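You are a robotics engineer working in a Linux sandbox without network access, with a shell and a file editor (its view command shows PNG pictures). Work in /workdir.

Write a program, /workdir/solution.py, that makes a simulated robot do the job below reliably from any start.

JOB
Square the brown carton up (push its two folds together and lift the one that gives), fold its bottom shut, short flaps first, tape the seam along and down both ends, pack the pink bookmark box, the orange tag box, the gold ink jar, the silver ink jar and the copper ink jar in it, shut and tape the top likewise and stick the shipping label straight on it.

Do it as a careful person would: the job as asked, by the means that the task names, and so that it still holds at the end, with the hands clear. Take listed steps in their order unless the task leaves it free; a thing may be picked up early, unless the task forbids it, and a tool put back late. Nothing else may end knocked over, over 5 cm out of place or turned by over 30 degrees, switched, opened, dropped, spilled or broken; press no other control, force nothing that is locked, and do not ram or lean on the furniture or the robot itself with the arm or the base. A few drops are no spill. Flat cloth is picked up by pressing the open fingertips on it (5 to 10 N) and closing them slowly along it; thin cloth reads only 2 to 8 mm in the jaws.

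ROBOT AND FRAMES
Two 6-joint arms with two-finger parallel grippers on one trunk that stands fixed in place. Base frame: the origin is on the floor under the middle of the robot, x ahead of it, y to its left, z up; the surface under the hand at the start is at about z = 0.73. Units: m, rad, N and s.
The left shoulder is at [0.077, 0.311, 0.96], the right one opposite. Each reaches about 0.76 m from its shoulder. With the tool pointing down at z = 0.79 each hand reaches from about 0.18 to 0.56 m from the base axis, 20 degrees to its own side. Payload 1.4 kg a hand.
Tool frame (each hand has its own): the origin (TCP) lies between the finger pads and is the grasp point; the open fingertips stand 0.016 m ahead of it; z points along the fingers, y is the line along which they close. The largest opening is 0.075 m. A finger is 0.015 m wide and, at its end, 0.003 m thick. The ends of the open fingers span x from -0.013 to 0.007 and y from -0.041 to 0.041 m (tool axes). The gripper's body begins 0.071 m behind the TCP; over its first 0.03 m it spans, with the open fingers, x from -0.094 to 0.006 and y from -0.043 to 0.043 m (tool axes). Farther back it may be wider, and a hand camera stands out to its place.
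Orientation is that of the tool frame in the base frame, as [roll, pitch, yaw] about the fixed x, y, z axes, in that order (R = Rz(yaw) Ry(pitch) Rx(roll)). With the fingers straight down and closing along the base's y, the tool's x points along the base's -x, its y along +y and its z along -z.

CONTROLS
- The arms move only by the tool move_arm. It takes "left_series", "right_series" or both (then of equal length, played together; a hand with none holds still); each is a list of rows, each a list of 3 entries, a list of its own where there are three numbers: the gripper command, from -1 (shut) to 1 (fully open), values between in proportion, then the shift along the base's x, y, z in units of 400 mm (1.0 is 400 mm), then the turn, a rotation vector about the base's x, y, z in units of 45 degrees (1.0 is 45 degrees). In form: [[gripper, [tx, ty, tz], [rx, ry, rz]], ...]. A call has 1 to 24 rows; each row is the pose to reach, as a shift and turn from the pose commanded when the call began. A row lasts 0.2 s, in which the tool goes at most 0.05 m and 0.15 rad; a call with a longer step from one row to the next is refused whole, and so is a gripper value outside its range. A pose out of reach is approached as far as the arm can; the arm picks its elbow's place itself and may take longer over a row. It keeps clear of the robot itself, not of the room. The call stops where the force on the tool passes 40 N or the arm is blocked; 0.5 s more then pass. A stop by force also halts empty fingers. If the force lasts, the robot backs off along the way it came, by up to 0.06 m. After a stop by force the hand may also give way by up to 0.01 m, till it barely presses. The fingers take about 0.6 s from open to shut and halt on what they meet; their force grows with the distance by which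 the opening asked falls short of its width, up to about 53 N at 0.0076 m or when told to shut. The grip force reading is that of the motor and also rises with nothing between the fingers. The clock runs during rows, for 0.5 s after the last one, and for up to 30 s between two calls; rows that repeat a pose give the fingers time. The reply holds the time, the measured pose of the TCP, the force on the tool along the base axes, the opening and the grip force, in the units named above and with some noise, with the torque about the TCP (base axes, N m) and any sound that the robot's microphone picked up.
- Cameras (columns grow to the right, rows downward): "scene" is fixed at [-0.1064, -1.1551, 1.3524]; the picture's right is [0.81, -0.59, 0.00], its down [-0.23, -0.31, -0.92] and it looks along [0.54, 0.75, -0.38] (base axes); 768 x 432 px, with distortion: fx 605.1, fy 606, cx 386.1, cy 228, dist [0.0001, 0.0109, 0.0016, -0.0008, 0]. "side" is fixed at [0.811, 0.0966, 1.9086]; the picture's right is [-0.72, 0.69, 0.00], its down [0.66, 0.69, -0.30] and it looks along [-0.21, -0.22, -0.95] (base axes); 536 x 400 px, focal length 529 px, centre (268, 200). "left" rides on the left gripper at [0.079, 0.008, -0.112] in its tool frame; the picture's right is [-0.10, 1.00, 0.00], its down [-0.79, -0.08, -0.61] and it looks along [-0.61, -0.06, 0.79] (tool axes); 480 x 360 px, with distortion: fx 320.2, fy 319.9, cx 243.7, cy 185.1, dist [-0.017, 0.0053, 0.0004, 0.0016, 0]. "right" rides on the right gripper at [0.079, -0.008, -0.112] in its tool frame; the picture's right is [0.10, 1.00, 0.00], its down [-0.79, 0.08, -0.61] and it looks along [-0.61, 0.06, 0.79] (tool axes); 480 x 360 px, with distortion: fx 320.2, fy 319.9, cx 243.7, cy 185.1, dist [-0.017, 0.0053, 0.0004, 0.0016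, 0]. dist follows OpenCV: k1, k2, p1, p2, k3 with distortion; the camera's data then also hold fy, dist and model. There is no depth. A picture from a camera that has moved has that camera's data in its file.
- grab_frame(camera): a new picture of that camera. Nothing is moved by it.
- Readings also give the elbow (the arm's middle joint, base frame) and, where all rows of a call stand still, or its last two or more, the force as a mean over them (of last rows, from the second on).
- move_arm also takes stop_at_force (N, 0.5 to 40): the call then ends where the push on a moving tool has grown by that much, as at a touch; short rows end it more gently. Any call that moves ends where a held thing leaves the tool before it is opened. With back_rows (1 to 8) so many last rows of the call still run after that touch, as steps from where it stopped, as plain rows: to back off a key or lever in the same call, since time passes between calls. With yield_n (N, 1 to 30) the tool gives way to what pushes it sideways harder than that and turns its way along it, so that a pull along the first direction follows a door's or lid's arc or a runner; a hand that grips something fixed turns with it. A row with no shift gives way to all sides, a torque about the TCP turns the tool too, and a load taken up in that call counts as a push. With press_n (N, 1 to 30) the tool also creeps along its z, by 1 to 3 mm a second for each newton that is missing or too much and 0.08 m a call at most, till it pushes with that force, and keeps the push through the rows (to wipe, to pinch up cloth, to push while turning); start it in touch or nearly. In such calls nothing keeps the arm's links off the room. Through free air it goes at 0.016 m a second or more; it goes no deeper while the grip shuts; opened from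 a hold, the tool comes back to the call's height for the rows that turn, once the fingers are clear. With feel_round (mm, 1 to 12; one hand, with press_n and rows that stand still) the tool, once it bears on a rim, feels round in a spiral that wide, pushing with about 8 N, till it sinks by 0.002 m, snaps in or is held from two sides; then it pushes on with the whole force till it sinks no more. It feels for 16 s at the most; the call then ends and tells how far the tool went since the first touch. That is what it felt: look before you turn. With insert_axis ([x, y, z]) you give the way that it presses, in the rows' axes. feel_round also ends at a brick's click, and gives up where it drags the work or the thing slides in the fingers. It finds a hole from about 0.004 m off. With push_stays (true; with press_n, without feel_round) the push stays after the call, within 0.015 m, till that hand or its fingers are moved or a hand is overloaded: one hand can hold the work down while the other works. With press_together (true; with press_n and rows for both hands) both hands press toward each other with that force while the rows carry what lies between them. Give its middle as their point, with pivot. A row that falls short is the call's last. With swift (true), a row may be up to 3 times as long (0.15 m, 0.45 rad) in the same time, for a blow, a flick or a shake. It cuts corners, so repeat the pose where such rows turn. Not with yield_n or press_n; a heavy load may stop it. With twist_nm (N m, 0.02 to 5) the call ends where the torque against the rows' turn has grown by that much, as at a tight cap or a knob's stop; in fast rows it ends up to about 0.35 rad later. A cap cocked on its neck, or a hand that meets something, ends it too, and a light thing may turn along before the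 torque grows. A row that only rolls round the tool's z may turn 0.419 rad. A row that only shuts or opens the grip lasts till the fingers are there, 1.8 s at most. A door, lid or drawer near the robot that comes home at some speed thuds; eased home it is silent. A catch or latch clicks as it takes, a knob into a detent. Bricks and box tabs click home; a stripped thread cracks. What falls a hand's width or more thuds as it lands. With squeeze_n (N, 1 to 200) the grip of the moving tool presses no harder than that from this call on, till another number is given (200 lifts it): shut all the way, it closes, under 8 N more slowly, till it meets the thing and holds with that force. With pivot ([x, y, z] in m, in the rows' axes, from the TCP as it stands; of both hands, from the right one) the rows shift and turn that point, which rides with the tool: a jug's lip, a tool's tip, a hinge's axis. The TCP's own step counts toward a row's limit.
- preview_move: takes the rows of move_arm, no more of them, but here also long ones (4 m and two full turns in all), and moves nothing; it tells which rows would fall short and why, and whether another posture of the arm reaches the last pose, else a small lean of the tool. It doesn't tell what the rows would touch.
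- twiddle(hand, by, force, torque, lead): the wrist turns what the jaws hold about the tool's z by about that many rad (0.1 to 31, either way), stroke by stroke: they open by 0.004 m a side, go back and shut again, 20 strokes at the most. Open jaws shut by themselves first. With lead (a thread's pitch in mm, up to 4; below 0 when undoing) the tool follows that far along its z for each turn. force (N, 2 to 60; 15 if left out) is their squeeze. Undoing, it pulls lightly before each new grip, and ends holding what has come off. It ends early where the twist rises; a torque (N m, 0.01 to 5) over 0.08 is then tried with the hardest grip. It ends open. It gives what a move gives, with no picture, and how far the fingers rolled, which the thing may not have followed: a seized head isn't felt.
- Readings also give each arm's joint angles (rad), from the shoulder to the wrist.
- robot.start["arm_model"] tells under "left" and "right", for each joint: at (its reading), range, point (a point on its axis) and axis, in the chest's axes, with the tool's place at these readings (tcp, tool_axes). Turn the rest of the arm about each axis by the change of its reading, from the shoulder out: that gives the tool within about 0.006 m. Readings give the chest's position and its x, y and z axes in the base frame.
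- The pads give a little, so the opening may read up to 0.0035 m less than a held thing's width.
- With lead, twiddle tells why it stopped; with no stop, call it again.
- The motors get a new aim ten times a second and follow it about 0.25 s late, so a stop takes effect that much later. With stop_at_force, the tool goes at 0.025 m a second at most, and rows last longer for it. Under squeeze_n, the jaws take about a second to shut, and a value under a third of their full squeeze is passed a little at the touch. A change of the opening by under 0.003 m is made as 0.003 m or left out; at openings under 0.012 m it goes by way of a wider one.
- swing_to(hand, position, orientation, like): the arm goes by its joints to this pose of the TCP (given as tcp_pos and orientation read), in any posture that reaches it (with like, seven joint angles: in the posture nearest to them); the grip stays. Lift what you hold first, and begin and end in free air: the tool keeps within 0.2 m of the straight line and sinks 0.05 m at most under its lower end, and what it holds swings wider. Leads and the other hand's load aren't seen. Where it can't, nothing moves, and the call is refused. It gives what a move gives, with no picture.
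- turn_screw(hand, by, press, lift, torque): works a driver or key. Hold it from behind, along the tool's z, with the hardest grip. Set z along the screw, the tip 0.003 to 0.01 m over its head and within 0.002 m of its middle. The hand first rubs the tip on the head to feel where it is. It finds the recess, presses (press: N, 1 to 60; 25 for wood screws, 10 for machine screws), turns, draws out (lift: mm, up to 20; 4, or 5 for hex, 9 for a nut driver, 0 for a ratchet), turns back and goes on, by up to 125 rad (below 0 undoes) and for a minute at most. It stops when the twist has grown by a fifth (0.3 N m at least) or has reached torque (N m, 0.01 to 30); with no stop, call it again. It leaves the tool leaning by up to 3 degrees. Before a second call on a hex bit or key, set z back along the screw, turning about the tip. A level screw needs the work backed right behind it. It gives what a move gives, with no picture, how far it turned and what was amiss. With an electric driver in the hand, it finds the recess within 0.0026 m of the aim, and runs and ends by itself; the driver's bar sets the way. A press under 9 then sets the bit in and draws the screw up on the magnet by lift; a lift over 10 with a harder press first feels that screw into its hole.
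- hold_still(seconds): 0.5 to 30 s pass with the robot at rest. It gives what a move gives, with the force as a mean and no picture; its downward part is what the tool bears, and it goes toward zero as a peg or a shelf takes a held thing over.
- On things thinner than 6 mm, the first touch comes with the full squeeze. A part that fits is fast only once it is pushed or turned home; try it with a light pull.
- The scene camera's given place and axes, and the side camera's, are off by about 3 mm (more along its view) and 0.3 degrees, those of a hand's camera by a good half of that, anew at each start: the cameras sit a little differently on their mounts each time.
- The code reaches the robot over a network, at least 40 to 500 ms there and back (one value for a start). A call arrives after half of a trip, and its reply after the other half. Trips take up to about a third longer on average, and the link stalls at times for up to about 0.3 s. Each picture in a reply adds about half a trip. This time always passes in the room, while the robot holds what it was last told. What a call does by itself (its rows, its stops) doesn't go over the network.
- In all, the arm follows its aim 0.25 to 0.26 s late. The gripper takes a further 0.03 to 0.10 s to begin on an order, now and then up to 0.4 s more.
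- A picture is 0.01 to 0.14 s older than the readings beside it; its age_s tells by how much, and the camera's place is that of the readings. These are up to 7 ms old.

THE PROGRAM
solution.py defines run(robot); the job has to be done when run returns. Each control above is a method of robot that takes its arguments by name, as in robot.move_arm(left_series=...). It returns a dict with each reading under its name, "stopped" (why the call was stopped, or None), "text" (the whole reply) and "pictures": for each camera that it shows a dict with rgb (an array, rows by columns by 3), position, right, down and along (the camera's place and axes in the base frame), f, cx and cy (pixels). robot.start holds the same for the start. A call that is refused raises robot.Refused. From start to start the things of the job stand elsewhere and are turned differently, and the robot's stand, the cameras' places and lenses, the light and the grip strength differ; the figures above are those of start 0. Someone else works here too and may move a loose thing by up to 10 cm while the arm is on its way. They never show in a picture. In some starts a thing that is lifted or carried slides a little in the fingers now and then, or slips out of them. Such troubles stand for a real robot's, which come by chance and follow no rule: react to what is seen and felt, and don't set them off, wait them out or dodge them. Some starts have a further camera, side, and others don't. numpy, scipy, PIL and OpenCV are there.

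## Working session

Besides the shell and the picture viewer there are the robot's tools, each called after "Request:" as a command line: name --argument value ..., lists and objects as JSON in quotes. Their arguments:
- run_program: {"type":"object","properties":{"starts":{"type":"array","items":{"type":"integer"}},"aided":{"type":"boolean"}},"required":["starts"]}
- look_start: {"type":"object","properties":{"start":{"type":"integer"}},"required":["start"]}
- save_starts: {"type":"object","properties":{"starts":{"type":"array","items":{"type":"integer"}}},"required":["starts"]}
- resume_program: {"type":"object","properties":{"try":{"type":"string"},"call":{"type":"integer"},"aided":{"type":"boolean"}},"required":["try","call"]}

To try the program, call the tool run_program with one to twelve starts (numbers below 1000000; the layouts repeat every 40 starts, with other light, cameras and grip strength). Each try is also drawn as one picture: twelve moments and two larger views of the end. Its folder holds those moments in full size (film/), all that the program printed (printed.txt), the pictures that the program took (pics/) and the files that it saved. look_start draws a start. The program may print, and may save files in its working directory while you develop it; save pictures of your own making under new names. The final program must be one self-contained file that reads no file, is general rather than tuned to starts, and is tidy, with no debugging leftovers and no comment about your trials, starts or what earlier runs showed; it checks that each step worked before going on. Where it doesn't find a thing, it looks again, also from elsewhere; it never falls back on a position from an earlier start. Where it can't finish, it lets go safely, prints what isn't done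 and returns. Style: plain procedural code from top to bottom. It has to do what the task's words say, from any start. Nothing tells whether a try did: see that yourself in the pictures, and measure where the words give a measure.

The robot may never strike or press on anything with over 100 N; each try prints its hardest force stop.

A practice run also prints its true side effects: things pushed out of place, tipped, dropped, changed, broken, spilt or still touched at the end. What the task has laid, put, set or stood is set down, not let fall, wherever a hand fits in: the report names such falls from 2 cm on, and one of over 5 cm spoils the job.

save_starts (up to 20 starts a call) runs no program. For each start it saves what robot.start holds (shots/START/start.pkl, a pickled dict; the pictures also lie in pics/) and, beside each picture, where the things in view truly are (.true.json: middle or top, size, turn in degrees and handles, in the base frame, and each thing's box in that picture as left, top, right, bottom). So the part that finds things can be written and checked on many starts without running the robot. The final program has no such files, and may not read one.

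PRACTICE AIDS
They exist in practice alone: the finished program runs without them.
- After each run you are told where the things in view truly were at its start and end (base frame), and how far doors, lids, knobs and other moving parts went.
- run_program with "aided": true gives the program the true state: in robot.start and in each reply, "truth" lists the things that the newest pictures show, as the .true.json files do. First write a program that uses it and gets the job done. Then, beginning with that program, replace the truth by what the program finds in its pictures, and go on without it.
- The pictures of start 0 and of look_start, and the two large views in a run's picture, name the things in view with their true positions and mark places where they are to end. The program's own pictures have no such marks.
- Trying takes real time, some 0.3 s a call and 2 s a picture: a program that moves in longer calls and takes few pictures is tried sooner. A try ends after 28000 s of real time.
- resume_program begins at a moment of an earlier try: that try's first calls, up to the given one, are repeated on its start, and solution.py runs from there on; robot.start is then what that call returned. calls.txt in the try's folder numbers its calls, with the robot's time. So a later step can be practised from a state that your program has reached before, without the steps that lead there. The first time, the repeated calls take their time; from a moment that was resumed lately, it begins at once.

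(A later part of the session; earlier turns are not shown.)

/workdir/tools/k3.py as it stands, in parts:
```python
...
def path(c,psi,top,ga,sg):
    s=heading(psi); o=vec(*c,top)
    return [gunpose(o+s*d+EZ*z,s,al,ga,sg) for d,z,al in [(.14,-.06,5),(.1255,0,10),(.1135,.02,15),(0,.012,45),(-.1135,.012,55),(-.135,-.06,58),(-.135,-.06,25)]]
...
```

View /workdir/v/e.png

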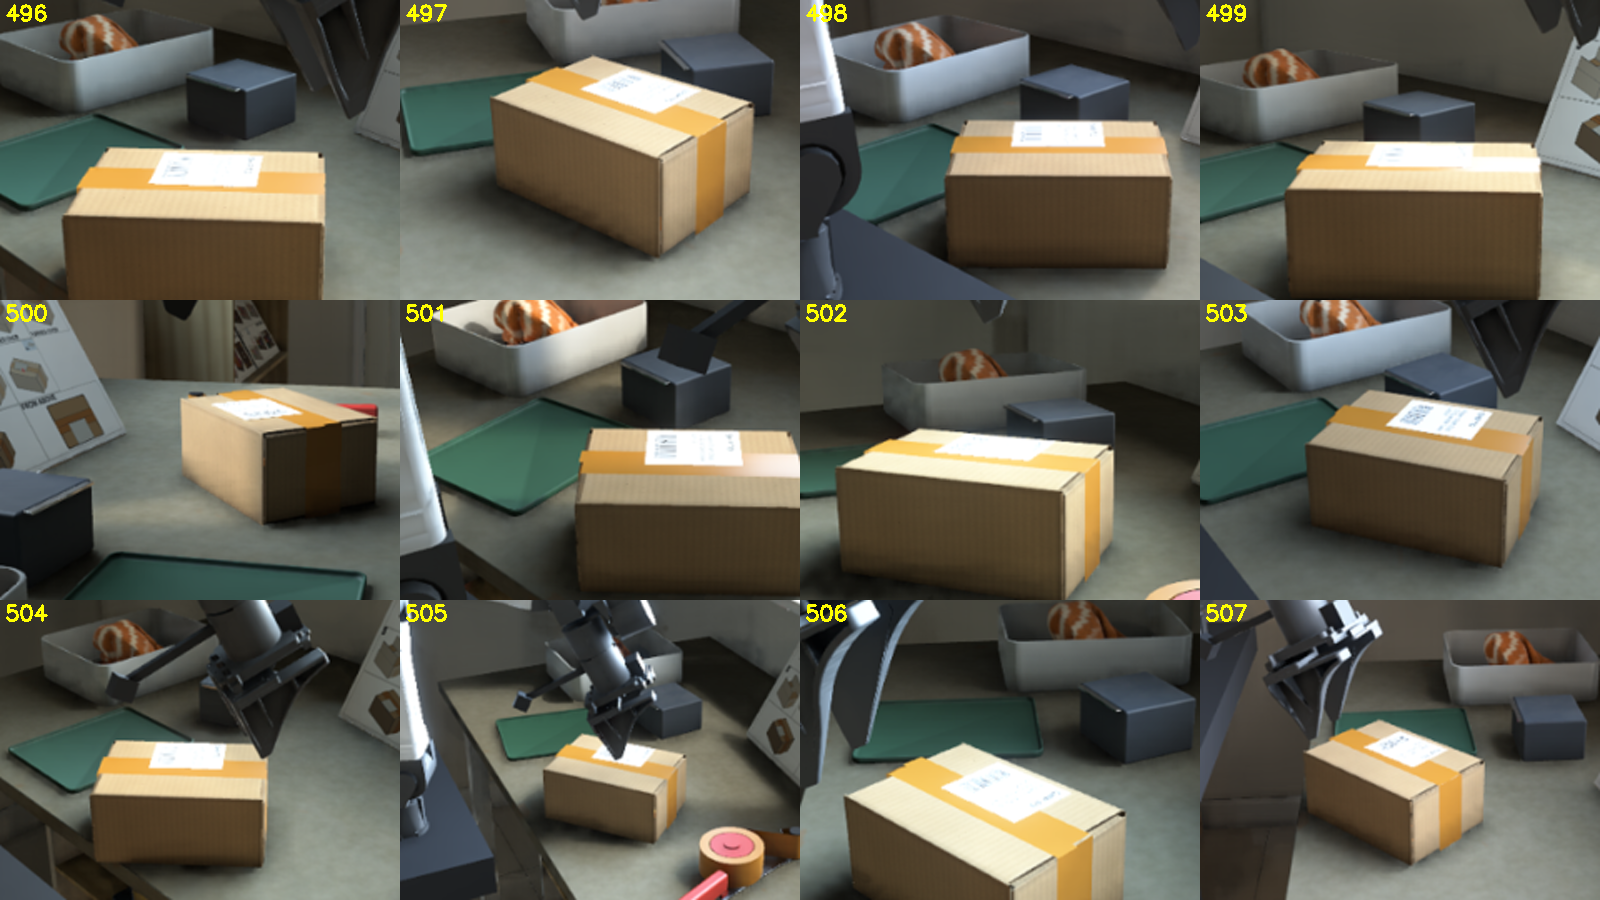

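View /workdir/v/w.png

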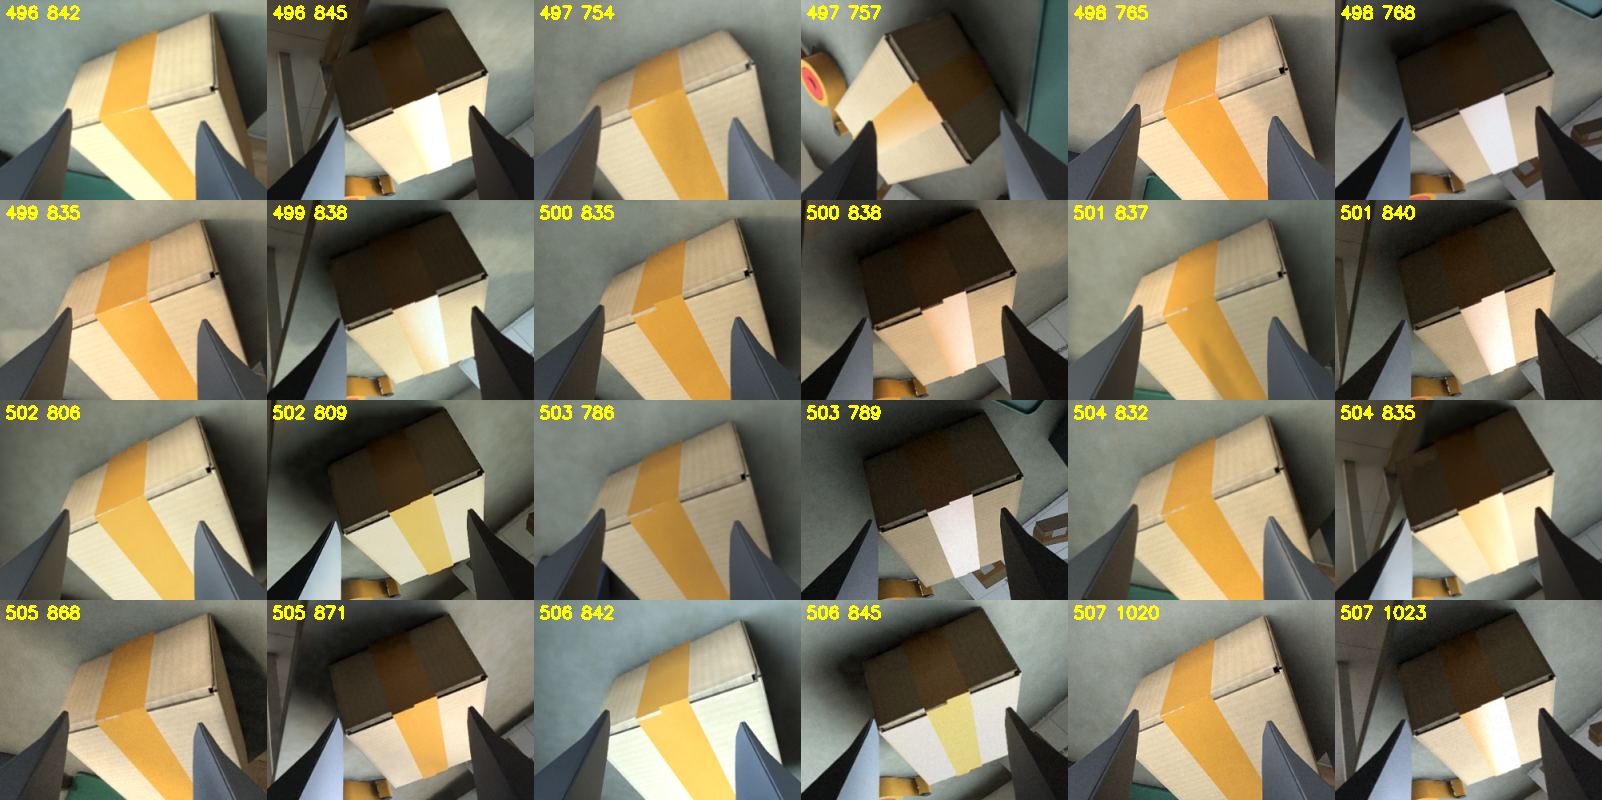

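```bash
cd /workdir && python3 - <<'E'
import glob,cv2,numpy as np,os
tiles=[]
for run in sorted(glob.glob('/workdir/runs/134_start*')):
    P=sorted((int(os.path.basename(f).split('_')[0]),os.path.basename(f).split('_')[1][:-4],f) for f in glob.glob(run+'/pics/*.png'))
    T=[P[i:i+3] for i in range(len(P)-2) if [p[1] for p in P[i:i+3]]==['scene','right','left'] and 2<=P[i+1][0]-P[i][0]<=5 and 3<=P[i+2][0]-P[i+1][0]<=7]
    B=[t for t in T if 230<t[0][0]<T[-1][0][0]-300][0]
    for n,cam,f in B[1:]:
        t=cv2.resize(cv2.imread(f)[0:330,20:460],(267,200),interpolation=cv2.INTER_AREA)
        t=(255*(t/255)**0.7).astype(np.uint8)
        cv2.putText(t,'%s %d'%(run.split('start')[-1],n),(5,18),0,0.55,(0,255,255),2); tiles.append(t)
cv2.imwrite('/workdir/v/a.png',np.vstack([np.hstack(tiles[i:i+6]) for i in range(0,len(tiles),6)]))
E
grep -ciE "left the tool" runs/134_start*/calls.txt; sed -n 1,3p runs/134_start507/calls.txt | cut -c1-200; grep -iE "stopped|left the" runs/134_start507/calls.txt | cut -c1-200 | head
```

```text
runs/134_start496/calls.txt:0
runs/134_start497/calls.txt:0
runs/134_start498/calls.txt:0
runs/134_start499/calls.txt:0
runs/134_start500/calls.txt:0
runs/134_start501/calls.txt:0
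runs/134_start502/calls.txt:0
runs/134_start503/calls.txt:0
runs/134_start504/calls.txt:0
runs/134_start505/calls.txt:0
runs/134_start506/calls.txt:0
runs/134_start507/calls.txt:0
1 2.1 s move_arm
2 5.0 s move_arm
3 5.2 s grab_frame
```

View /workdir/v/a.png

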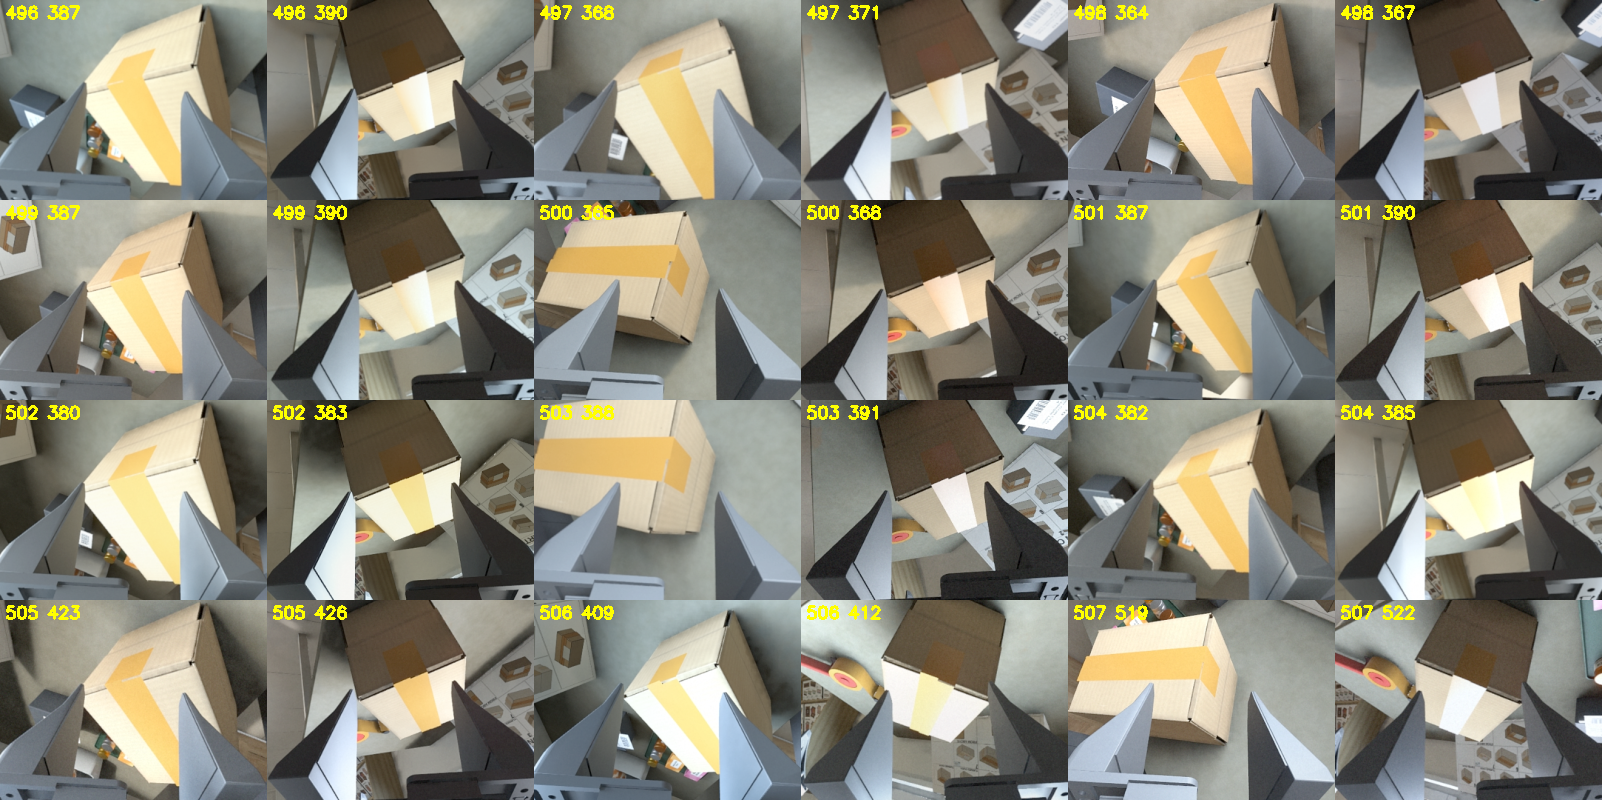

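View /workdir/runs/134_start507/film.png

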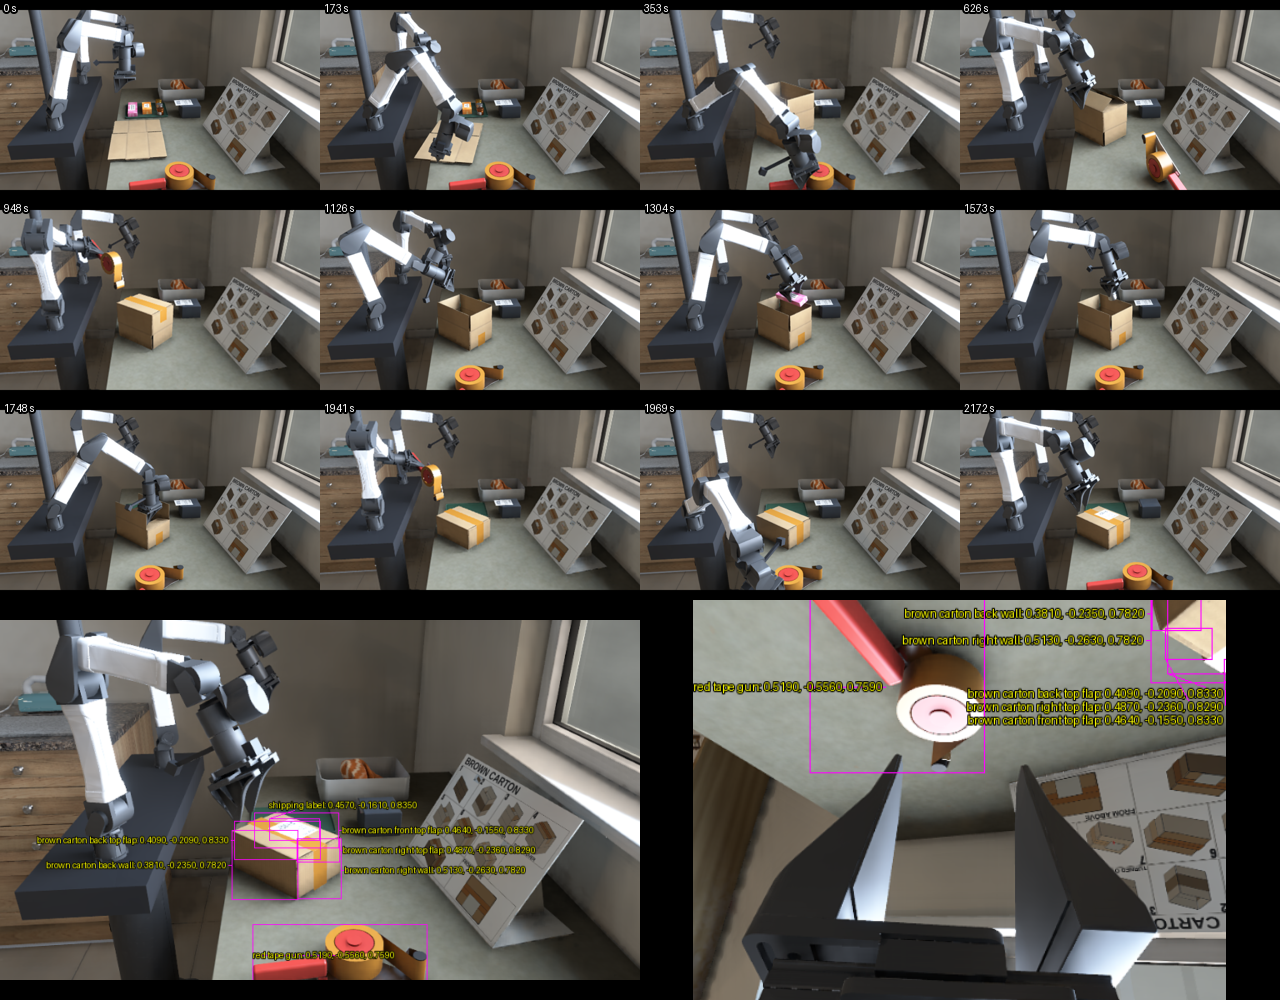

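Request:
run_program --starts '[508,509,510,511,512,513,514,515,516,517,518,519]'

```text
start 508: the program ran to its end; ended at 1477 s after 805 calls; force stops 0; side effects: none; picture: runs/135_start508/film.png
truly, at the start (base frame, m): brown carton middle [0.381, -0.248, 0.732], turned -86.0 degrees; pink bookmark box middle [0.286, 0.007, 0.746], turned -90.0 degrees; brown carton inside top [0.336, -0.251, 0.808], turned -86.0 degrees; orange tag box middle [0.371, 0.007, 0.75], turned -90.0 degrees; gold ink jar middle [0.449, 0.071, 0.754], turned -90.0 degrees; silver ink jar middle [0.449, 0.007, 0.754], turned -90.0 degrees; copper ink jar middle [0.449, -0.057, 0.754], turned -90.0 degrees; shipping label middle [0.56, -0.053, 0.805], turned -98.0 degrees; brown carton left bottom flap middle [0.293, -0.219, 0.738], turned to 0.0 degrees (shut 90.0, open 0.0); brown carton front bottom flap middle [0.292, -0.255, 0.732], turned to 0.0 degrees (shut 90.0, open 0.0); brown carton left wall middle [0.378, -0.213, 0.738], turned to 2.0 degrees (shut 90.0, open 0.0); brown carton back bottom flap middle [0.303, -0.404, 0.741], turned to 0.0 degrees (shut 90.0, open 0.0); brown carton back wall middle [0.391, -0.398, 0.741], turned to 178.0 degrees (shut 90.0, open 0.0); brown carton left top flap middle [0.463, -0.207, 0.738], turned to 0.0 degrees (shut 90.0, open 0.0); brown carton right bottom flap middle [0.309, -0.439, 0.734], turned to -0.0 degrees (shut 90.0, open 0.0); brown carton front top flap middle [0.469, -0.242, 0.732], turned to 0.0 degrees (shut 90.0, open 0.0)
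truly, at the end (base frame, m): brown carton middle [0.503, -0.205, 0.782], turned -55.0 degrees; pink bookmark box middle [0.476, -0.243, 0.749], turned 125.0 degrees; brown carton inside top [0.44, -0.248, 0.738], turned -55.0 degrees; orange tag box middle [0.434, -0.297, 0.753], turned 124.0 degrees; gold ink jar middle [0.506, -0.295, 0.781], turned 148.0 degrees; silver ink jar middle [0.475, -0.252, 0.781], turned -147.0 degrees; copper ink jar middle [0.451, -0.313, 0.789], turned -138.0 degrees; shipping label middle [0.468, -0.233, 0.835], turned -144.0 degrees; brown carton back top flap middle [0.41, -0.273, 0.833], turned to 89.7 degrees (shut 90.0, open 0.0); brown carton right top flap middle [0.482, -0.311, 0.829], turned to 89.9 degrees (shut 90.0, open 0.0); brown carton back wall middle [0.379, -0.295, 0.782], turned to 91.6 degrees (shut 90.0, open 0.0); brown carton right wall middle [0.504, -0.342, 0.782], turned to 88.4 degrees (shut 90.0, open 0.0); brown carton front top flap middle [0.472, -0.226, 0.833], turned to 90.2 degrees (shut 90.0, open 0.0); brown carton back bottom flap middle [0.41, -0.273, 0.732], turned to 90.0 degrees (shut 90.0, open 0.0); brown carton right bottom flap middle [0.482, -0.311, 0.735], turned to 89.7 degrees (shut 90.0, open 0.0); orange t-shirt middle [0.601, 0.253, 0.766], its own corners (two of the hem, then the upper outer ends) [[0.605, 0.174, 0.735], [0.597, 0.246, 0.735], [0.699, 0.302, 0.735], [0.524, 0.198, 0.735]], the middle of its top edge [0.624, 0.337, 0.739], 21% lying open
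truly, parts that move: brown carton left bottom flap turns from 90 (shut) to 0 (open) degrees: 0 at the start, -2 to 97.5 on the way, 89.7 at the end; brown carton front bottom flap turns from 90 (shut) to 0 (open) degrees: 0 at the start, -0.4 to 90.3 on the way, 90 at the end; brown carton left wall turns from 90 (shut) to 0 (open) degrees: 2 at the start, 2 to 135 on the way, 88.4 at the end; brown carton back bottom flap turns from 90 (shut) to 0 (open) degrees: 0 at the start, -2.7 to 90.1 on the way, 90 at the end; brown carton back wall turns from 90 (shut) to 0 (open) degrees: 178 at the start, 45 to 178 on the way, 91.6 at the end; brown carton left top flap turns from 90 (shut) to 0 (open) degrees: 0 at the start, -3.7 to 172 on the way, 92 at the end; brown carton right bottom flap turns from 90 (shut) to 0 (open) degrees: -0 at the start, -3.8 to 172 on the way, 89.7 at the end; brown carton front top flap turns from 90 (shut) to 0 (open) degrees: 0 at the start, 0 to 90.3 on the way, 90.2 at the end
The carton is packed, taped and labelled.

start 509: the program ran to its end; ended at 1834 s after 845 calls; force stops 1, the hardest at 40 N; side effects: none; picture: runs/135_start509/film.png
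truly, at the start (base frame, m): pink bookmark box middle [0.337, -0.015, 0.746], turned -87.0 degrees; brown carton inside top [0.317, -0.263, 0.808], turned -93.0 degrees; orange tag box middle [0.422, -0.01, 0.75], turned -87.0 degrees; gold ink jar middle [0.496, 0.058, 0.754], turned -87.0 degrees; silver ink jar middle [0.499, -0.005, 0.754], turned -87.0 degrees; copper ink jar middle [0.503, -0.069, 0.754], turned -87.0 degrees; shipping label middle [0.652, -0.069, 0.805], turned -77.0 degrees; brown carton left bottom flap middle [0.279, -0.226, 0.738], turned to 0.0 degrees (shut 90.0, open 0.0); brown carton left wall middle [0.364, -0.23, 0.738], turned to 2.0 degrees (shut 90.0, open 0.0); brown carton front bottom flap middle [0.273, -0.261, 0.732], turned to 0.0 degrees (shut 90.0, open 0.0); brown carton left top flap middle [0.448, -0.234, 0.738], turned to 0.0 degrees (shut 90.0, open 0.0); brown carton front top flap middle [0.451, -0.269, 0.732], turned to 0.0 degrees (shut 90.0, open 0.0); brown carton back wall middle [0.355, -0.414, 0.741], turned to 178.0 degrees (shut 90.0, open 0.0); brown carton back bottom flap middle [0.266, -0.41, 0.741], turned to 0.0 degrees (shut 90.0, open 0.0); brown carton back top flap middle [0.444, -0.419, 0.741], turned to 0.0 degrees (shut 90.0, open 0.0); brown carton right bottom flap middle [0.269, -0.446, 0.734], turned to -0.0 degrees (shut 90.0, open 0.0)
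truly, at the end (base frame, m): brown carton middle [0.504, -0.232, 0.782], turned -59.0 degrees; pink bookmark box middle [0.475, -0.265, 0.749], turned 122.0 degrees; brown carton inside top [0.438, -0.272, 0.738], turned -59.0 degrees; orange tag box middle [0.434, -0.312, 0.753], turned -59.0 degrees; silver ink jar middle [0.475, -0.27, 0.781], turned -53.0 degrees; copper ink jar middle [0.451, -0.332, 0.789], turned -168.0 degrees; shipping label middle [0.465, -0.254, 0.835], turned -149.0 degrees; brown carton back top flap middle [0.405, -0.292, 0.833], turned to 89.9 degrees (shut 90.0, open 0.0); brown carton right top flap middle [0.476, -0.335, 0.829], turned to 89.9 degrees (shut 90.0, open 0.0); brown carton back wall middle [0.373, -0.312, 0.782], turned to 90.3 degrees (shut 90.0, open 0.0); brown carton right wall middle [0.496, -0.368, 0.782], turned to 89.7 degrees (shut 90.0, open 0.0); brown carton front top flap middle [0.471, -0.252, 0.833], turned to 90.2 degrees (shut 90.0, open 0.0); brown carton left top flap middle [0.4, -0.209, 0.826], turned to 94.7 degrees (shut 90.0, open 0.0); brown carton back bottom flap middle [0.405, -0.292, 0.732], turned to 90.0 degrees (shut 90.0, open 0.0); brown carton left wall middle [0.38, -0.176, 0.782], turned to 89.7 degrees (shut 90.0, open 0.0); brown carton front bottom flap middle [0.471, -0.252, 0.732], turned to 90.0 degrees (shut 90.0, open 0.0)
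truly, parts that move: brown carton left bottom flap turns from 90 (shut) to 0 (open) degrees: 0 at the start, -1.7 to 101.9 on the way, 89.7 at the end; brown carton left wall turns from 90 (shut) to 0 (open) degrees: 2 at the start, 2 to 135 on the way, 89.7 at the end; brown carton front bottom flap turns from 90 (shut) to 0 (open) degrees: 0 at the start, -0.3 to 90.3 on the way, 90 at the end; brown carton left top flap turns from 90 (shut) to 0 (open) degrees: 0 at the start, -4.7 to 172 on the way, 94.7 at the end; brown carton front top flap turns from 90 (shut) to 0 (open) degrees: 0 at the start, 0 to 90.3 on the way, 90.2 at the end; brown carton back wall turns from 90 (shut) to 0 (open) degrees: 178 at the start, 45 to 178 on the way, 90.3 at the end; brown carton back bottom flap turns from 90 (shut) to 0 (open) degrees: 0 at the start, -3 to 90 on the way, 90 at the end; brown carton back top flap turns from 90 (shut) to 0 (open) degrees: 0 at the start, -17.8 to 90.3 on the way, 89.9 at the end
The carton is packed, taped and labelled.

start 510: the program ran to its end; ended at 1913 s after 892 calls; force stops 0; side effects: none; picture: runs/135_start510/film.png
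truly, at the start (base frame, m): brown carton middle [0.51, -0.094, 0.732], turned -72.0 degrees; pink bookmark box middle [0.393, 0.149, 0.746], turned -90.0 degrees; brown carton inside top [0.468, -0.108, 0.808], turned -72.0 degrees; orange tag box middle [0.478, 0.149, 0.75], turned -90.0 degrees; gold ink jar middle [0.556, 0.214, 0.754], turned -90.0 degrees; silver ink jar middle [0.556, 0.15, 0.754], turned -90.0 degrees; copper ink jar middle [0.557, 0.086, 0.754], turned -90.0 degrees; shipping label middle [0.663, 0.102, 0.805], turned -105.0 degrees; brown carton left bottom flap middle [0.419, -0.087, 0.738], turned to 0.0 degrees (shut 90.0, open 0.0); brown carton front bottom flap middle [0.426, -0.122, 0.732], turned to 0.0 degrees (shut 90.0, open 0.0); brown carton left wall middle [0.499, -0.061, 0.738], turned to 2.0 degrees (shut 90.0, open 0.0); brown carton back bottom flap middle [0.473, -0.264, 0.741], turned to 0.0 degrees (shut 90.0, open 0.0); brown carton right bottom flap middle [0.487, -0.296, 0.734], turned to -0.0 degrees (shut 90.0, open 0.0); brown carton back wall middle [0.557, -0.237, 0.741], turned to 178.0 degrees (shut 90.0, open 0.0); brown carton left top flap middle [0.58, -0.034, 0.738], turned to 0.0 degrees (shut 90.0, open 0.0); brown carton front top flap middle [0.595, -0.066, 0.732], turned to 0.0 degrees (shut 90.0, open 0.0)
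truly, at the end (base frame, m): brown carton middle [0.52, -0.15, 0.782], turned -47.0 degrees; pink bookmark box middle [0.501, -0.193, 0.749], turned 133.0 degrees; brown carton inside top [0.463, -0.202, 0.738], turned -47.0 degrees; copper ink jar middle [0.485, -0.267, 0.789], turned 169.0 degrees; shipping label middle [0.493, -0.174, 0.835], turned -135.0 degrees; brown carton back top flap middle [0.436, -0.229, 0.833], turned to 89.7 degrees (shut 90.0, open 0.0); brown carton back wall middle [0.408, -0.255, 0.782], turned to 90.7 degrees (shut 90.0, open 0.0); brown carton right top flap middle [0.514, -0.257, 0.829], turned to 90.0 degrees (shut 90.0, open 0.0); red tape gun middle [0.481, -0.529, 0.759], turned 0.0 degrees; brown carton right wall middle [0.54, -0.285, 0.782], turned to 89.3 degrees (shut 90.0, open 0.0); brown carton front top flap middle [0.492, -0.176, 0.833], turned to 90.3 degrees (shut 90.0, open 0.0); brown carton left top flap middle [0.414, -0.148, 0.827], turned to 93.0 degrees (shut 90.0, open 0.0); brown carton back bottom flap middle [0.436, -0.229, 0.732], turned to 90.0 degrees (shut 90.0, open 0.0); order tray middle [0.473, 0.149, 0.735], turned -90.0 degrees; brown carton right bottom flap middle [0.514, -0.257, 0.735], turned to 89.7 degrees (shut 90.0, open 0.0); brown carton left wall middle [0.388, -0.12, 0.782], turned to 89.3 degrees (shut 90.0, open 0.0)
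truly, parts that move: brown carton left bottom flap turns from 90 (shut) to 0 (open) degrees: 0 at the start, -1.5 to 97.3 on the way, 89.7 at the end; brown carton front bottom flap turns from 90 (shut) to 0 (open) degrees: 0 at the start, 0 to 90.3 on the way, 90 at the end; brown carton left wall turns from 90 (shut) to 0 (open) degrees: 2 at the start, 2 to 135 on the way, 89.3 at the end; brown carton back bottom flap turns from 90 (shut) to 0 (open) degrees: 0 at the start, -2.8 to 90.1 on the way, 90 at the end; brown carton right bottom flap turns from 90 (shut) to 0 (open) degrees: -0 at the start, -4 to 172 on the way, 89.7 at the end; brown carton back wall turns from 90 (shut) to 0 (open) degrees: 178 at the start, 45 to 178 on the way, 90.7 at the end; brown carton left top flap turns from 90 (shut) to 0 (open) degrees: 0 at the start, -4.5 to 172 on the way, 93 at the end; brown carton front top flap turns from 90 (shut) to 0 (open) degrees: 0 at the start, -2.2 to 90.3 on the way, 90.3 at the end
The carton is packed, taped and labelled.

start 511: the program ran to its end; ended at 2050 s after 1058 calls; force stops 0; side effects: none; picture: runs/135_start511/film.png
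truly, at the start (base frame, m): brown carton middle [0.518, -0.175, 0.732], turned -83.0 degrees; pink bookmark box middle [0.485, 0.105, 0.746], turned -90.0 degrees; brown carton inside top [0.474, -0.181, 0.808], turned -83.0 degrees; orange tag box middle [0.57, 0.105, 0.75], turned -90.0 degrees; gold ink jar middle [0.648, 0.169, 0.754], turned -90.0 degrees; silver ink jar middle [0.648, 0.105, 0.754], turned -90.0 degrees; copper ink jar middle [0.648, 0.041, 0.754], turned -90.0 degrees; shipping label middle [0.753, 0.05, 0.805], turned -109.0 degrees; brown carton left bottom flap middle [0.429, -0.151, 0.738], turned to 0.0 degrees (shut 90.0, open 0.0); brown carton front bottom flap middle [0.43, -0.186, 0.732], turned to 0.0 degrees (shut 90.0, open 0.0); brown carton left wall middle [0.514, -0.14, 0.738], turned to 2.0 degrees (shut 90.0, open 0.0); brown carton back bottom flap middle [0.449, -0.335, 0.741], turned to 0.0 degrees (shut 90.0, open 0.0); brown carton right bottom flap middle [0.457, -0.369, 0.734], turned to -0.0 degrees (shut 90.0, open 0.0); brown carton back wall middle [0.537, -0.324, 0.741], turned to 178.0 degrees (shut 90.0, open 0.0); brown carton left top flap middle [0.598, -0.13, 0.738], turned to 0.0 degrees (shut 90.0, open 0.0); brown carton front top flap middle [0.606, -0.164, 0.732], turned to 0.0 degrees (shut 90.0, open 0.0)
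truly, at the end (base frame, m): brown carton middle [0.521, -0.142, 0.782], turned -47.0 degrees; pink bookmark box middle [0.506, -0.19, 0.749], turned 133.0 degrees; brown carton inside top [0.464, -0.194, 0.738], turned -47.0 degrees; orange tag box middle [0.468, -0.24, 0.753], turned 133.0 degrees; gold ink jar middle [0.533, -0.228, 0.781], turned -141.0 degrees; silver ink jar middle [0.499, -0.185, 0.781], turned -132.0 degrees; copper ink jar middle [0.484, -0.254, 0.789], turned -176.0 degrees; shipping label middle [0.489, -0.17, 0.835], turned -136.0 degrees; brown carton back top flap middle [0.437, -0.222, 0.833], turned to 89.9 degrees (shut 90.0, open 0.0); brown carton back wall middle [0.409, -0.248, 0.782], turned to 90.8 degrees (shut 90.0, open 0.0); brown carton right top flap middle [0.515, -0.249, 0.829], turned to 89.9 degrees (shut 90.0, open 0.0); brown carton right wall middle [0.541, -0.277, 0.782], turned to 89.2 degrees (shut 90.0, open 0.0); brown carton front top flap middle [0.493, -0.168, 0.833], turned to 90.2 degrees (shut 90.0, open 0.0); brown carton left top flap middle [0.415, -0.141, 0.828], turned to 91.6 degrees (shut 90.0, open 0.0); brown carton back bottom flap middle [0.437, -0.222, 0.732], turned to 90.0 degrees (shut 90.0, open 0.0); brown carton right bottom flap middle [0.515, -0.249, 0.735], turned to 89.7 degrees (shut 90.0, open 0.0)
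truly, parts that move: brown carton left bottom flap turns from 90 (shut) to 0 (open) degrees: 0 at the start, -1.2 to 100.3 on the way, 89.7 at the end; brown carton front bottom flap turns from 90 (shut) to 0 (open) degrees: 0 at the start, -0.9 to 90.3 on the way, 90 at the end; brown carton left wall turns from 90 (shut) to 0 (open) degrees: 2 at the start, 2 to 135 on the way, 89.2 at the end; brown carton back bottom flap turns from 90 (shut) to 0 (open) degrees: 0 at the start, -4.8 to 90.2 on the way, 90 at the end; brown carton right bottom flap turns from 90 (shut) to 0 (open) degrees: -0 at the start, -0.9 to 172 on the way, 89.7 at the end; brown carton back wall turns from 90 (shut) to 0 (open) degrees: 178 at the start, 45 to 178 on the way, 90.8 at the end; brown carton left top flap turns from 90 (shut) to 0 (open) degrees: 0 at the start, -4.6 to 172 on the way, 91.6 at the end; brown carton front top flap turns from 90 (shut) to 0 (open) degrees: 0 at the start, -2 to 90.3 on the way, 90.2 at the end
While finding the things: the silver ink jar is not to be found.
The carton is packed, taped and labelled.

start 512: the program ran to its end; ended at 1646 s after 832 calls; force stops 0; side effects: none; picture: runs/135_start512/film.png
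truly, at the start (base frame, m): brown carton middle [0.399, -0.207, 0.732], turned -106.0 degrees; pink bookmark box middle [0.292, 0.047, 0.746], turned -85.0 degrees; brown carton inside top [0.356, -0.195, 0.808], turned -106.0 degrees; orange tag box middle [0.377, 0.055, 0.75], turned -85.0 degrees; gold ink jar middle [0.448, 0.126, 0.754], turned -85.0 degrees; silver ink jar middle [0.454, 0.062, 0.754], turned -85.0 degrees; copper ink jar middle [0.46, -0.002, 0.754], turned -85.0 degrees; shipping label middle [0.602, -0.018, 0.805], turned -92.0 degrees; brown carton left bottom flap middle [0.328, -0.15, 0.738], turned to 0.0 degrees (shut 90.0, open 0.0); brown carton front bottom flap middle [0.314, -0.182, 0.732], turned to 0.0 degrees (shut 90.0, open 0.0); brown carton left wall middle [0.409, -0.174, 0.738], turned to 2.0 degrees (shut 90.0, open 0.0); brown carton back bottom flap middle [0.272, -0.326, 0.741], turned to 0.0 degrees (shut 90.0, open 0.0); brown carton back wall middle [0.357, -0.351, 0.741], turned to 178.0 degrees (shut 90.0, open 0.0); brown carton left top flap middle [0.49, -0.198, 0.738], turned to 0.0 degrees (shut 90.0, open 0.0); brown carton right bottom flap middle [0.265, -0.361, 0.734], turned to -0.0 degrees (shut 90.0, open 0.0); brown carton front top flap middle [0.484, -0.233, 0.732], turned to 0.0 degrees (shut 90.0, open 0.0)
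truly, at the end (base frame, m): brown carton middle [0.501, -0.166, 0.782], turned -50.0 degrees; pink bookmark box middle [0.486, -0.213, 0.749], turned 128.0 degrees; brown carton inside top [0.442, -0.215, 0.738], turned -50.0 degrees; orange tag box middle [0.437, -0.256, 0.753], turned 124.0 degrees; gold ink jar middle [0.516, -0.263, 0.781], turned 159.0 degrees; silver ink jar middle [0.48, -0.221, 0.781], turned -133.0 degrees; copper ink jar middle [0.46, -0.28, 0.789], turned -142.0 degrees; shipping label middle [0.468, -0.197, 0.835], turned -140.0 degrees; brown carton back top flap middle [0.413, -0.241, 0.833], turned to 89.6 degrees (shut 90.0, open 0.0); brown carton right top flap middle [0.489, -0.273, 0.829], turned to 89.7 degrees (shut 90.0, open 0.0); brown carton back wall middle [0.384, -0.266, 0.782], turned to 90.7 degrees (shut 90.0, open 0.0); brown carton right wall middle [0.514, -0.302, 0.782], turned to 89.3 degrees (shut 90.0, open 0.0); brown carton front top flap middle [0.472, -0.191, 0.833], turned to 90.0 degrees (shut 90.0, open 0.0); red tape gun middle [0.382, -0.648, 0.759], turned 15.0 degrees; brown carton left top flap middle [0.396, -0.159, 0.828], turned to 91.7 degrees (shut 90.0, open 0.0); orange t-shirt middle [0.601, 0.303, 0.766], its own corners (two of the hem, then the upper outer ends) [[0.605, 0.224, 0.735], [0.597, 0.296, 0.735], [0.699, 0.352, 0.735], [0.524, 0.248, 0.735]], the middle of its top edge [0.624, 0.387, 0.739], 21% lying open
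truly, parts that move: brown carton left bottom flap turns from 90 (shut) to 0 (open) degrees: 0 at the start, 0 to 97.2 on the way, 89.7 at the end; brown carton front bottom flap turns from 90 (shut) to 0 (open) degrees: 0 at the start, 0 to 90.3 on the way, 90.1 at the end; brown carton left wall turns from 90 (shut) to 0 (open) degrees: 2 at the start, 2 to 135 on the way, 89.3 at the end; brown carton back bottom flap turns from 90 (shut) to 0 (open) degrees: 0 at the start, -3.3 to 90.2 on the way, 90 at the end; brown carton back wall turns from 90 (shut) to 0 (open) degrees: 178 at the start, 45 to 178 on the way, 90.7 at the end; brown carton left top flap turns from 90 (shut) to 0 (open) degrees: 0 at the start, -4.8 to 172 on the way, 91.7 at the end; brown carton right bottom flap turns from 90 (shut) to 0 (open) degrees: -0 at the start, -5.2 to 172 on the way, 89.7 at the end; brown carton front top flap turns from 90 (shut) to 0 (open) degrees: 0 at the start, 0 to 90.3 on the way, 90 at the end
The carton is packed, taped and labelled.

start 513: the program ran to its end; ended at 892 s after 426 calls; force stops 0; side effects: none; picture: runs/135_start513/film.png
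truly, at the start (base frame, m): brown carton middle [0.377, -0.044, 0.732], turned -100.0 degrees; pink bookmark box middle [0.33, 0.194, 0.746], turned -90.0 degrees; brown carton inside top [0.333, -0.037, 0.808], turned -100.0 degrees; orange tag box middle [0.415, 0.194, 0.75], turned -90.0 degrees; gold ink jar middle [0.493, 0.258, 0.754], turned -90.0 degrees; silver ink jar middle [0.493, 0.194, 0.754], turned -90.0 degrees; copper ink jar middle [0.493, 0.13, 0.754], turned -90.0 degrees; shipping label middle [0.655, 0.155, 0.805], turned -115.0 degrees; brown carton front bottom flap middle [0.29, -0.029, 0.732], turned to 0.0 degrees (shut 90.0, open 0.0); brown carton back wall middle [0.351, -0.192, 0.741], turned to 178.0 degrees (shut 90.0, open 0.0); brown carton back bottom flap middle [0.263, -0.176, 0.741], turned to 0.0 degrees (shut 90.0, open 0.0); brown carton left bottom flap middle [0.3, 0.005, 0.738], turned to 0.0 degrees (shut 90.0, open 0.0); brown carton left wall middle [0.383, -0.01, 0.738], turned to 2.0 degrees (shut 90.0, open 0.0); order tray middle [0.41, 0.194, 0.735], turned -90.0 degrees; brown carton right bottom flap middle [0.261, -0.212, 0.734], turned to -0.0 degrees (shut 90.0, open 0.0); brown carton right wall middle [0.345, -0.227, 0.734], turned to 2.0 degrees (shut 90.0, open 0.0)
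truly, at the end (base frame, m): brown carton middle [0.472, -0.108, 0.856], turned 133.0 degrees; pink bookmark box middle [0.33, 0.194, 0.746], turned -90.0 degrees; brown carton inside top [0.417, -0.161, 0.901], turned 133.0 degrees; orange tag box middle [0.415, 0.194, 0.75], turned -90.0 degrees; gold ink jar middle [0.493, 0.258, 0.754], turned -90.0 degrees; silver ink jar middle [0.493, 0.194, 0.754], turned -90.0 degrees; copper ink jar middle [0.493, 0.13, 0.754], turned -90.0 degrees; shipping label middle [0.655, 0.155, 0.805], turned -115.0 degrees; brown carton back bottom flap middle [0.38, -0.19, 0.93], turned to 52.4 degrees (shut 90.0, open 0.0); brown carton back wall middle [0.358, -0.211, 0.856], turned to 91.4 degrees (shut 90.0, open 0.0); brown carton left bottom flap middle [0.467, -0.212, 0.904], turned to 88.1 degrees (shut 90.0, open 0.0); brown carton left wall middle [0.492, -0.241, 0.856], turned to 88.6 degrees (shut 90.0, open 0.0); order tray middle [0.41, 0.194, 0.735], turned -90.0 degrees; brown carton back top flap middle [0.358, -0.211, 0.768], turned to -1.1 degrees (shut 90.0, open 0.0); brown carton front bottom flap middle [0.45, -0.129, 0.93], turned to 52.4 degrees (shut 90.0, open 0.0); brown carton left top flap middle [0.492, -0.24, 0.772], turned to 1.0 degrees (shut 90.0, open 0.0)
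truly, parts that move: brown carton front bottom flap turns from 90 (shut) to 0 (open) degrees: 0 at the start, 0 to 90.3 on the way, 52.4 at the end; brown carton back wall turns from 90 (shut) to 0 (open) degrees: 178 at the start, 45 to 178 on the way, 91.4 at the end; brown carton back bottom flap turns from 90 (shut) to 0 (open) degrees: 0 at the start, -4.9 to 89 on the way, 52.4 at the end; brown carton left bottom flap turns from 90 (shut) to 0 (open) degrees: 0 at the start, 0 to 98 on the way, 88.1 at the end; brown carton left wall turns from 90 (shut) to 0 (open) degrees: 2 at the start, 2 to 135 on the way, 88.6 at the end; brown carton right bottom flap turns from 90 (shut) to 0 (open) degrees: -0 at the start, -2.1 to 172 on the way, 92.3 at the end; brown carton right wall turns from 90 (shut) to 0 (open) degrees: 2 at the start, 2 to 135 on the way, 88.6 at the end; brown carton front top flap turns from 90 (shut) to 0 (open) degrees: 0 at the start, 0 to 3 on the way, 1.5 at the end
While shutting and taping the bottom: the tape gun has left the carton.
While shutting and taping the bottom: the tape gun stood on edge.
While shutting and taping the bottom: the tape gun is out of reach.
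While shutting and taping the bottom: the tape gun is out of reach.
While shutting and taping the bottom: the tape gun is out of reach.
While shutting and taping the bottom: the tape gun is out of reach.
Not done: shutting and taping the bottom; turning the carton over; packing the pink bookmark box; packing the orange tag box; packing the gold ink jar; packing the silver ink jar; packing the copper ink jar; shutting and taping the top; taking the label; laying the label on; pressing the label on; putting the tape gun back.

start 514: the program ran to its end; ended at 1419 s after 798 calls; force stops 0; side effects: none; picture: runs/135_start514/film.png
truly, at the start (base frame, m): brown carton middle [0.399, -0.267, 0.732], turned -52.0 degrees; pink bookmark box middle [0.285, 0.005, 0.746], turned -90.0 degrees; brown carton inside top [0.364, -0.295, 0.808], turned -52.0 degrees; orange tag box middle [0.37, 0.005, 0.75], turned -90.0 degrees; gold ink jar middle [0.448, 0.069, 0.754], turned -90.0 degrees; silver ink jar middle [0.448, 0.005, 0.754], turned -90.0 degrees; copper ink jar middle [0.448, -0.059, 0.754], turned -90.0 degrees; shipping label middle [0.58, -0.073, 0.805], turned -83.0 degrees; brown carton left bottom flap middle [0.311, -0.293, 0.738], turned to 0.0 degrees (shut 90.0, open 0.0); brown carton front bottom flap middle [0.329, -0.323, 0.732], turned to 0.0 degrees (shut 90.0, open 0.0); brown carton left wall middle [0.377, -0.24, 0.738], turned to 2.0 degrees (shut 90.0, open 0.0); brown carton left top flap middle [0.444, -0.187, 0.738], turned to 0.0 degrees (shut 90.0, open 0.0); brown carton back bottom flap middle [0.423, -0.44, 0.741], turned to 0.0 degrees (shut 90.0, open 0.0); brown carton front top flap middle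 [0.468, -0.212, 0.732], turned to 0.0 degrees (shut 90.0, open 0.0); orange t-shirt middle [0.601, 0.253, 0.766], its own corners (two of the hem, then the upper outer ends) [[0.605, 0.174, 0.735], [0.597, 0.246, 0.735], [0.699, 0.302, 0.735], [0.524, 0.198, 0.735]], the middle of its top edge [0.624, 0.337, 0.739], 21% lying open; brown carton back wall middle [0.492, -0.385, 0.741], turned to 178.0 degrees (shut 90.0, open 0.0)
truly, at the end (base frame, m): brown carton middle [0.506, -0.213, 0.782], turned -60.0 degrees; pink bookmark box middle [0.478, -0.244, 0.749], turned 121.0 degrees; orange tag box middle [0.433, -0.298, 0.753], turned 121.0 degrees; gold ink jar middle [0.501, -0.3, 0.781], turned 144.0 degrees; silver ink jar middle [0.474, -0.255, 0.781], turned 166.0 degrees; copper ink jar middle [0.445, -0.313, 0.789], turned -157.0 degrees; shipping label middle [0.472, -0.231, 0.835], turned -148.0 degrees; brown carton back top flap middle [0.406, -0.271, 0.833], turned to 89.9 degrees (shut 90.0, open 0.0); brown carton right top flap middle [0.477, -0.315, 0.829], turned to 90.0 degrees (shut 90.0, open 0.0); brown carton back wall middle [0.373, -0.291, 0.782], turned to 90.2 degrees (shut 90.0, open 0.0); brown carton right wall middle [0.496, -0.348, 0.782], turned to 89.8 degrees (shut 90.0, open 0.0); brown carton front top flap middle [0.473, -0.232, 0.833], turned to 90.3 degrees (shut 90.0, open 0.0); brown carton left top flap middle [0.402, -0.188, 0.829], turned to 90.3 degrees (shut 90.0, open 0.0); brown carton right bottom flap middle [0.477, -0.315, 0.735], turned to 89.7 degrees (shut 90.0, open 0.0); brown carton back bottom flap middle [0.406, -0.271, 0.732], turned to 90.0 degrees (shut 90.0, open 0.0); orange t-shirt middle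 [0.601, 0.253, 0.766], its own corners (two of the hem, then the upper outer ends) [[0.605, 0.174, 0.735], [0.597, 0.246, 0.735], [0.699, 0.302, 0.735], [0.524, 0.198, 0.735]], the middle of its top edge [0.624, 0.337, 0.739], 21% lying open
truly, parts that move: brown carton left bottom flap turns from 90 (shut) to 0 (open) degrees: 0 at the start, -2.2 to 100.5 on the way, 89.7 at the end; brown carton front bottom flap turns from 90 (shut) to 0 (open) degrees: 0 at the start, 0 to 90.3 on the way, 90 at the end; brown carton left wall turns from 90 (shut) to 0 (open) degrees: 2 at the start, 2 to 135 on the way, 89.8 at the end; brown carton left top flap turns from 90 (shut) to 0 (open) degrees: 0 at the start, -4.9 to 172 on the way, 90.3 at the end; brown carton back bottom flap turns from 90 (shut) to 0 (open) degrees: 0 at the start, -2.9 to 90.3 on the way, 90 at the end; brown carton front top flap turns from 90 (shut) to 0 (open) degrees: 0 at the start, 0 to 90.3 on the way, 90.3 at the end; brown carton back wall turns from 90 (shut) to 0 (open) degrees: 178 at the start, 45 to 178 on the way, 90.2 at the end; brown carton right bottom flap turns from 90 (shut) to 0 (open) degrees: -0 at the start, -5.4 to 172 on the way, 89.7 at the end
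The carton is packed, taped and labelled.

start 515: the program ran to its end; ended at 1696 s after 867 calls; force stops 0; side effects: none; picture: runs/135_start515/film.png
truly, at the start (base frame, m): brown carton middle [0.415, -0.155, 0.732], turned -82.0 degrees; pink bookmark box middle [0.392, 0.08, 0.746], turned -85.0 degrees; brown carton inside top [0.37, -0.161, 0.808], turned -82.0 degrees; orange tag box middle [0.477, 0.087, 0.75], turned -85.0 degrees; gold ink jar middle [0.549, 0.158, 0.754], turned -85.0 degrees; silver ink jar middle [0.555, 0.094, 0.754], turned -85.0 degrees; copper ink jar middle [0.56, 0.03, 0.754], turned -85.0 degrees; shipping label middle [0.672, 0.033, 0.805], turned -72.0 degrees; brown carton left bottom flap middle [0.325, -0.133, 0.738], turned to 0.0 degrees (shut 90.0, open 0.0); brown carton front bottom flap middle [0.327, -0.168, 0.732], turned to 0.0 degrees (shut 90.0, open 0.0); brown carton left wall middle [0.409, -0.12, 0.738], turned to 2.0 degrees (shut 90.0, open 0.0); brown carton back bottom flap middle [0.349, -0.316, 0.741], turned to 0.0 degrees (shut 90.0, open 0.0); brown carton back wall middle [0.436, -0.303, 0.741], turned to 178.0 degrees (shut 90.0, open 0.0); brown carton right bottom flap middle [0.358, -0.35, 0.734], turned to -0.0 degrees (shut 90.0, open 0.0); brown carton left top flap middle [0.493, -0.108, 0.738], turned to 0.0 degrees (shut 90.0, open 0.0); brown carton front top flap middle [0.502, -0.142, 0.732], turned to 0.0 degrees (shut 90.0, open 0.0)
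truly, at the end (base frame, m): brown carton middle [0.507, -0.149, 0.782], turned -47.0 degrees; pink bookmark box middle [0.485, -0.19, 0.749], turned 133.0 degrees; brown carton inside top [0.451, -0.201, 0.738], turned -47.0 degrees; orange tag box middle [0.456, -0.249, 0.753], turned -48.0 degrees; gold ink jar middle [0.517, -0.233, 0.781], turned -123.0 degrees; silver ink jar middle [0.487, -0.196, 0.781], turned -166.0 degrees; shipping label middle [0.478, -0.178, 0.835], turned -135.0 degrees; brown carton back top flap middle [0.421, -0.226, 0.833], turned to 89.9 degrees (shut 90.0, open 0.0); brown carton back wall middle [0.394, -0.252, 0.782], turned to 89.6 degrees (shut 90.0, open 0.0); brown carton right top flap middle [0.501, -0.254, 0.829], turned to 89.9 degrees (shut 90.0, open 0.0); brown carton right wall middle [0.526, -0.282, 0.782], turned to 90.4 degrees (shut 90.0, open 0.0); brown carton front top flap middle [0.479, -0.175, 0.833], turned to 90.2 degrees (shut 90.0, open 0.0); red tape gun middle [0.518, -0.571, 0.759], turned 9.0 degrees; brown carton left top flap middle [0.4, -0.147, 0.828], turned to 92.4 degrees (shut 90.0, open 0.0); brown carton back bottom flap middle [0.421, -0.226, 0.732], turned to 90.0 degrees (shut 90.0, open 0.0); brown carton right bottom flap middle [0.501, -0.254, 0.735], turned to 89.7 degrees (shut 90.0, open 0.0)
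truly, parts that move: brown carton left bottom flap turns from 90 (shut) to 0 (open) degrees: 0 at the start, -0.1 to 97.7 on the way, 89.7 at the end; brown carton front bottom flap turns from 90 (shut) to 0 (open) degrees: 0 at the start, 0 to 90.3 on the way, 90 at the end; brown carton left wall turns from 90 (shut) to 0 (open) degrees: 2 at the start, 2 to 135 on the way, 90.4 at the end; brown carton back bottom flap turns from 90 (shut) to 0 (open) degrees: 0 at the start, -2.3 to 90.1 on the way, 90 at the end; brown carton back wall turns from 90 (shut) to 0 (open) degrees: 178 at the start, 45 to 178 on the way, 89.6 at the end; brown carton right bottom flap turns from 90 (shut) to 0 (open) degrees: -0 at the start, -5.2 to 172 on the way, 89.7 at the end; brown carton left top flap turns from 90 (shut) to 0 (open) degrees: 0 at the start, -1.8 to 172 on the way, 92.4 at the end; brown carton front top flap turns from 90 (shut) to 0 (open) degrees: 0 at the start, 0 to 90.3 on the way, 90.2 at the end
While packing the silver ink jar: the silver ink jar was moved.
The carton is packed, taped and labelled.

start 516: the program ran to its end; ended at 1168 s after 570 calls; force stops 0; side effects: none; picture: runs/135_start516/film.png
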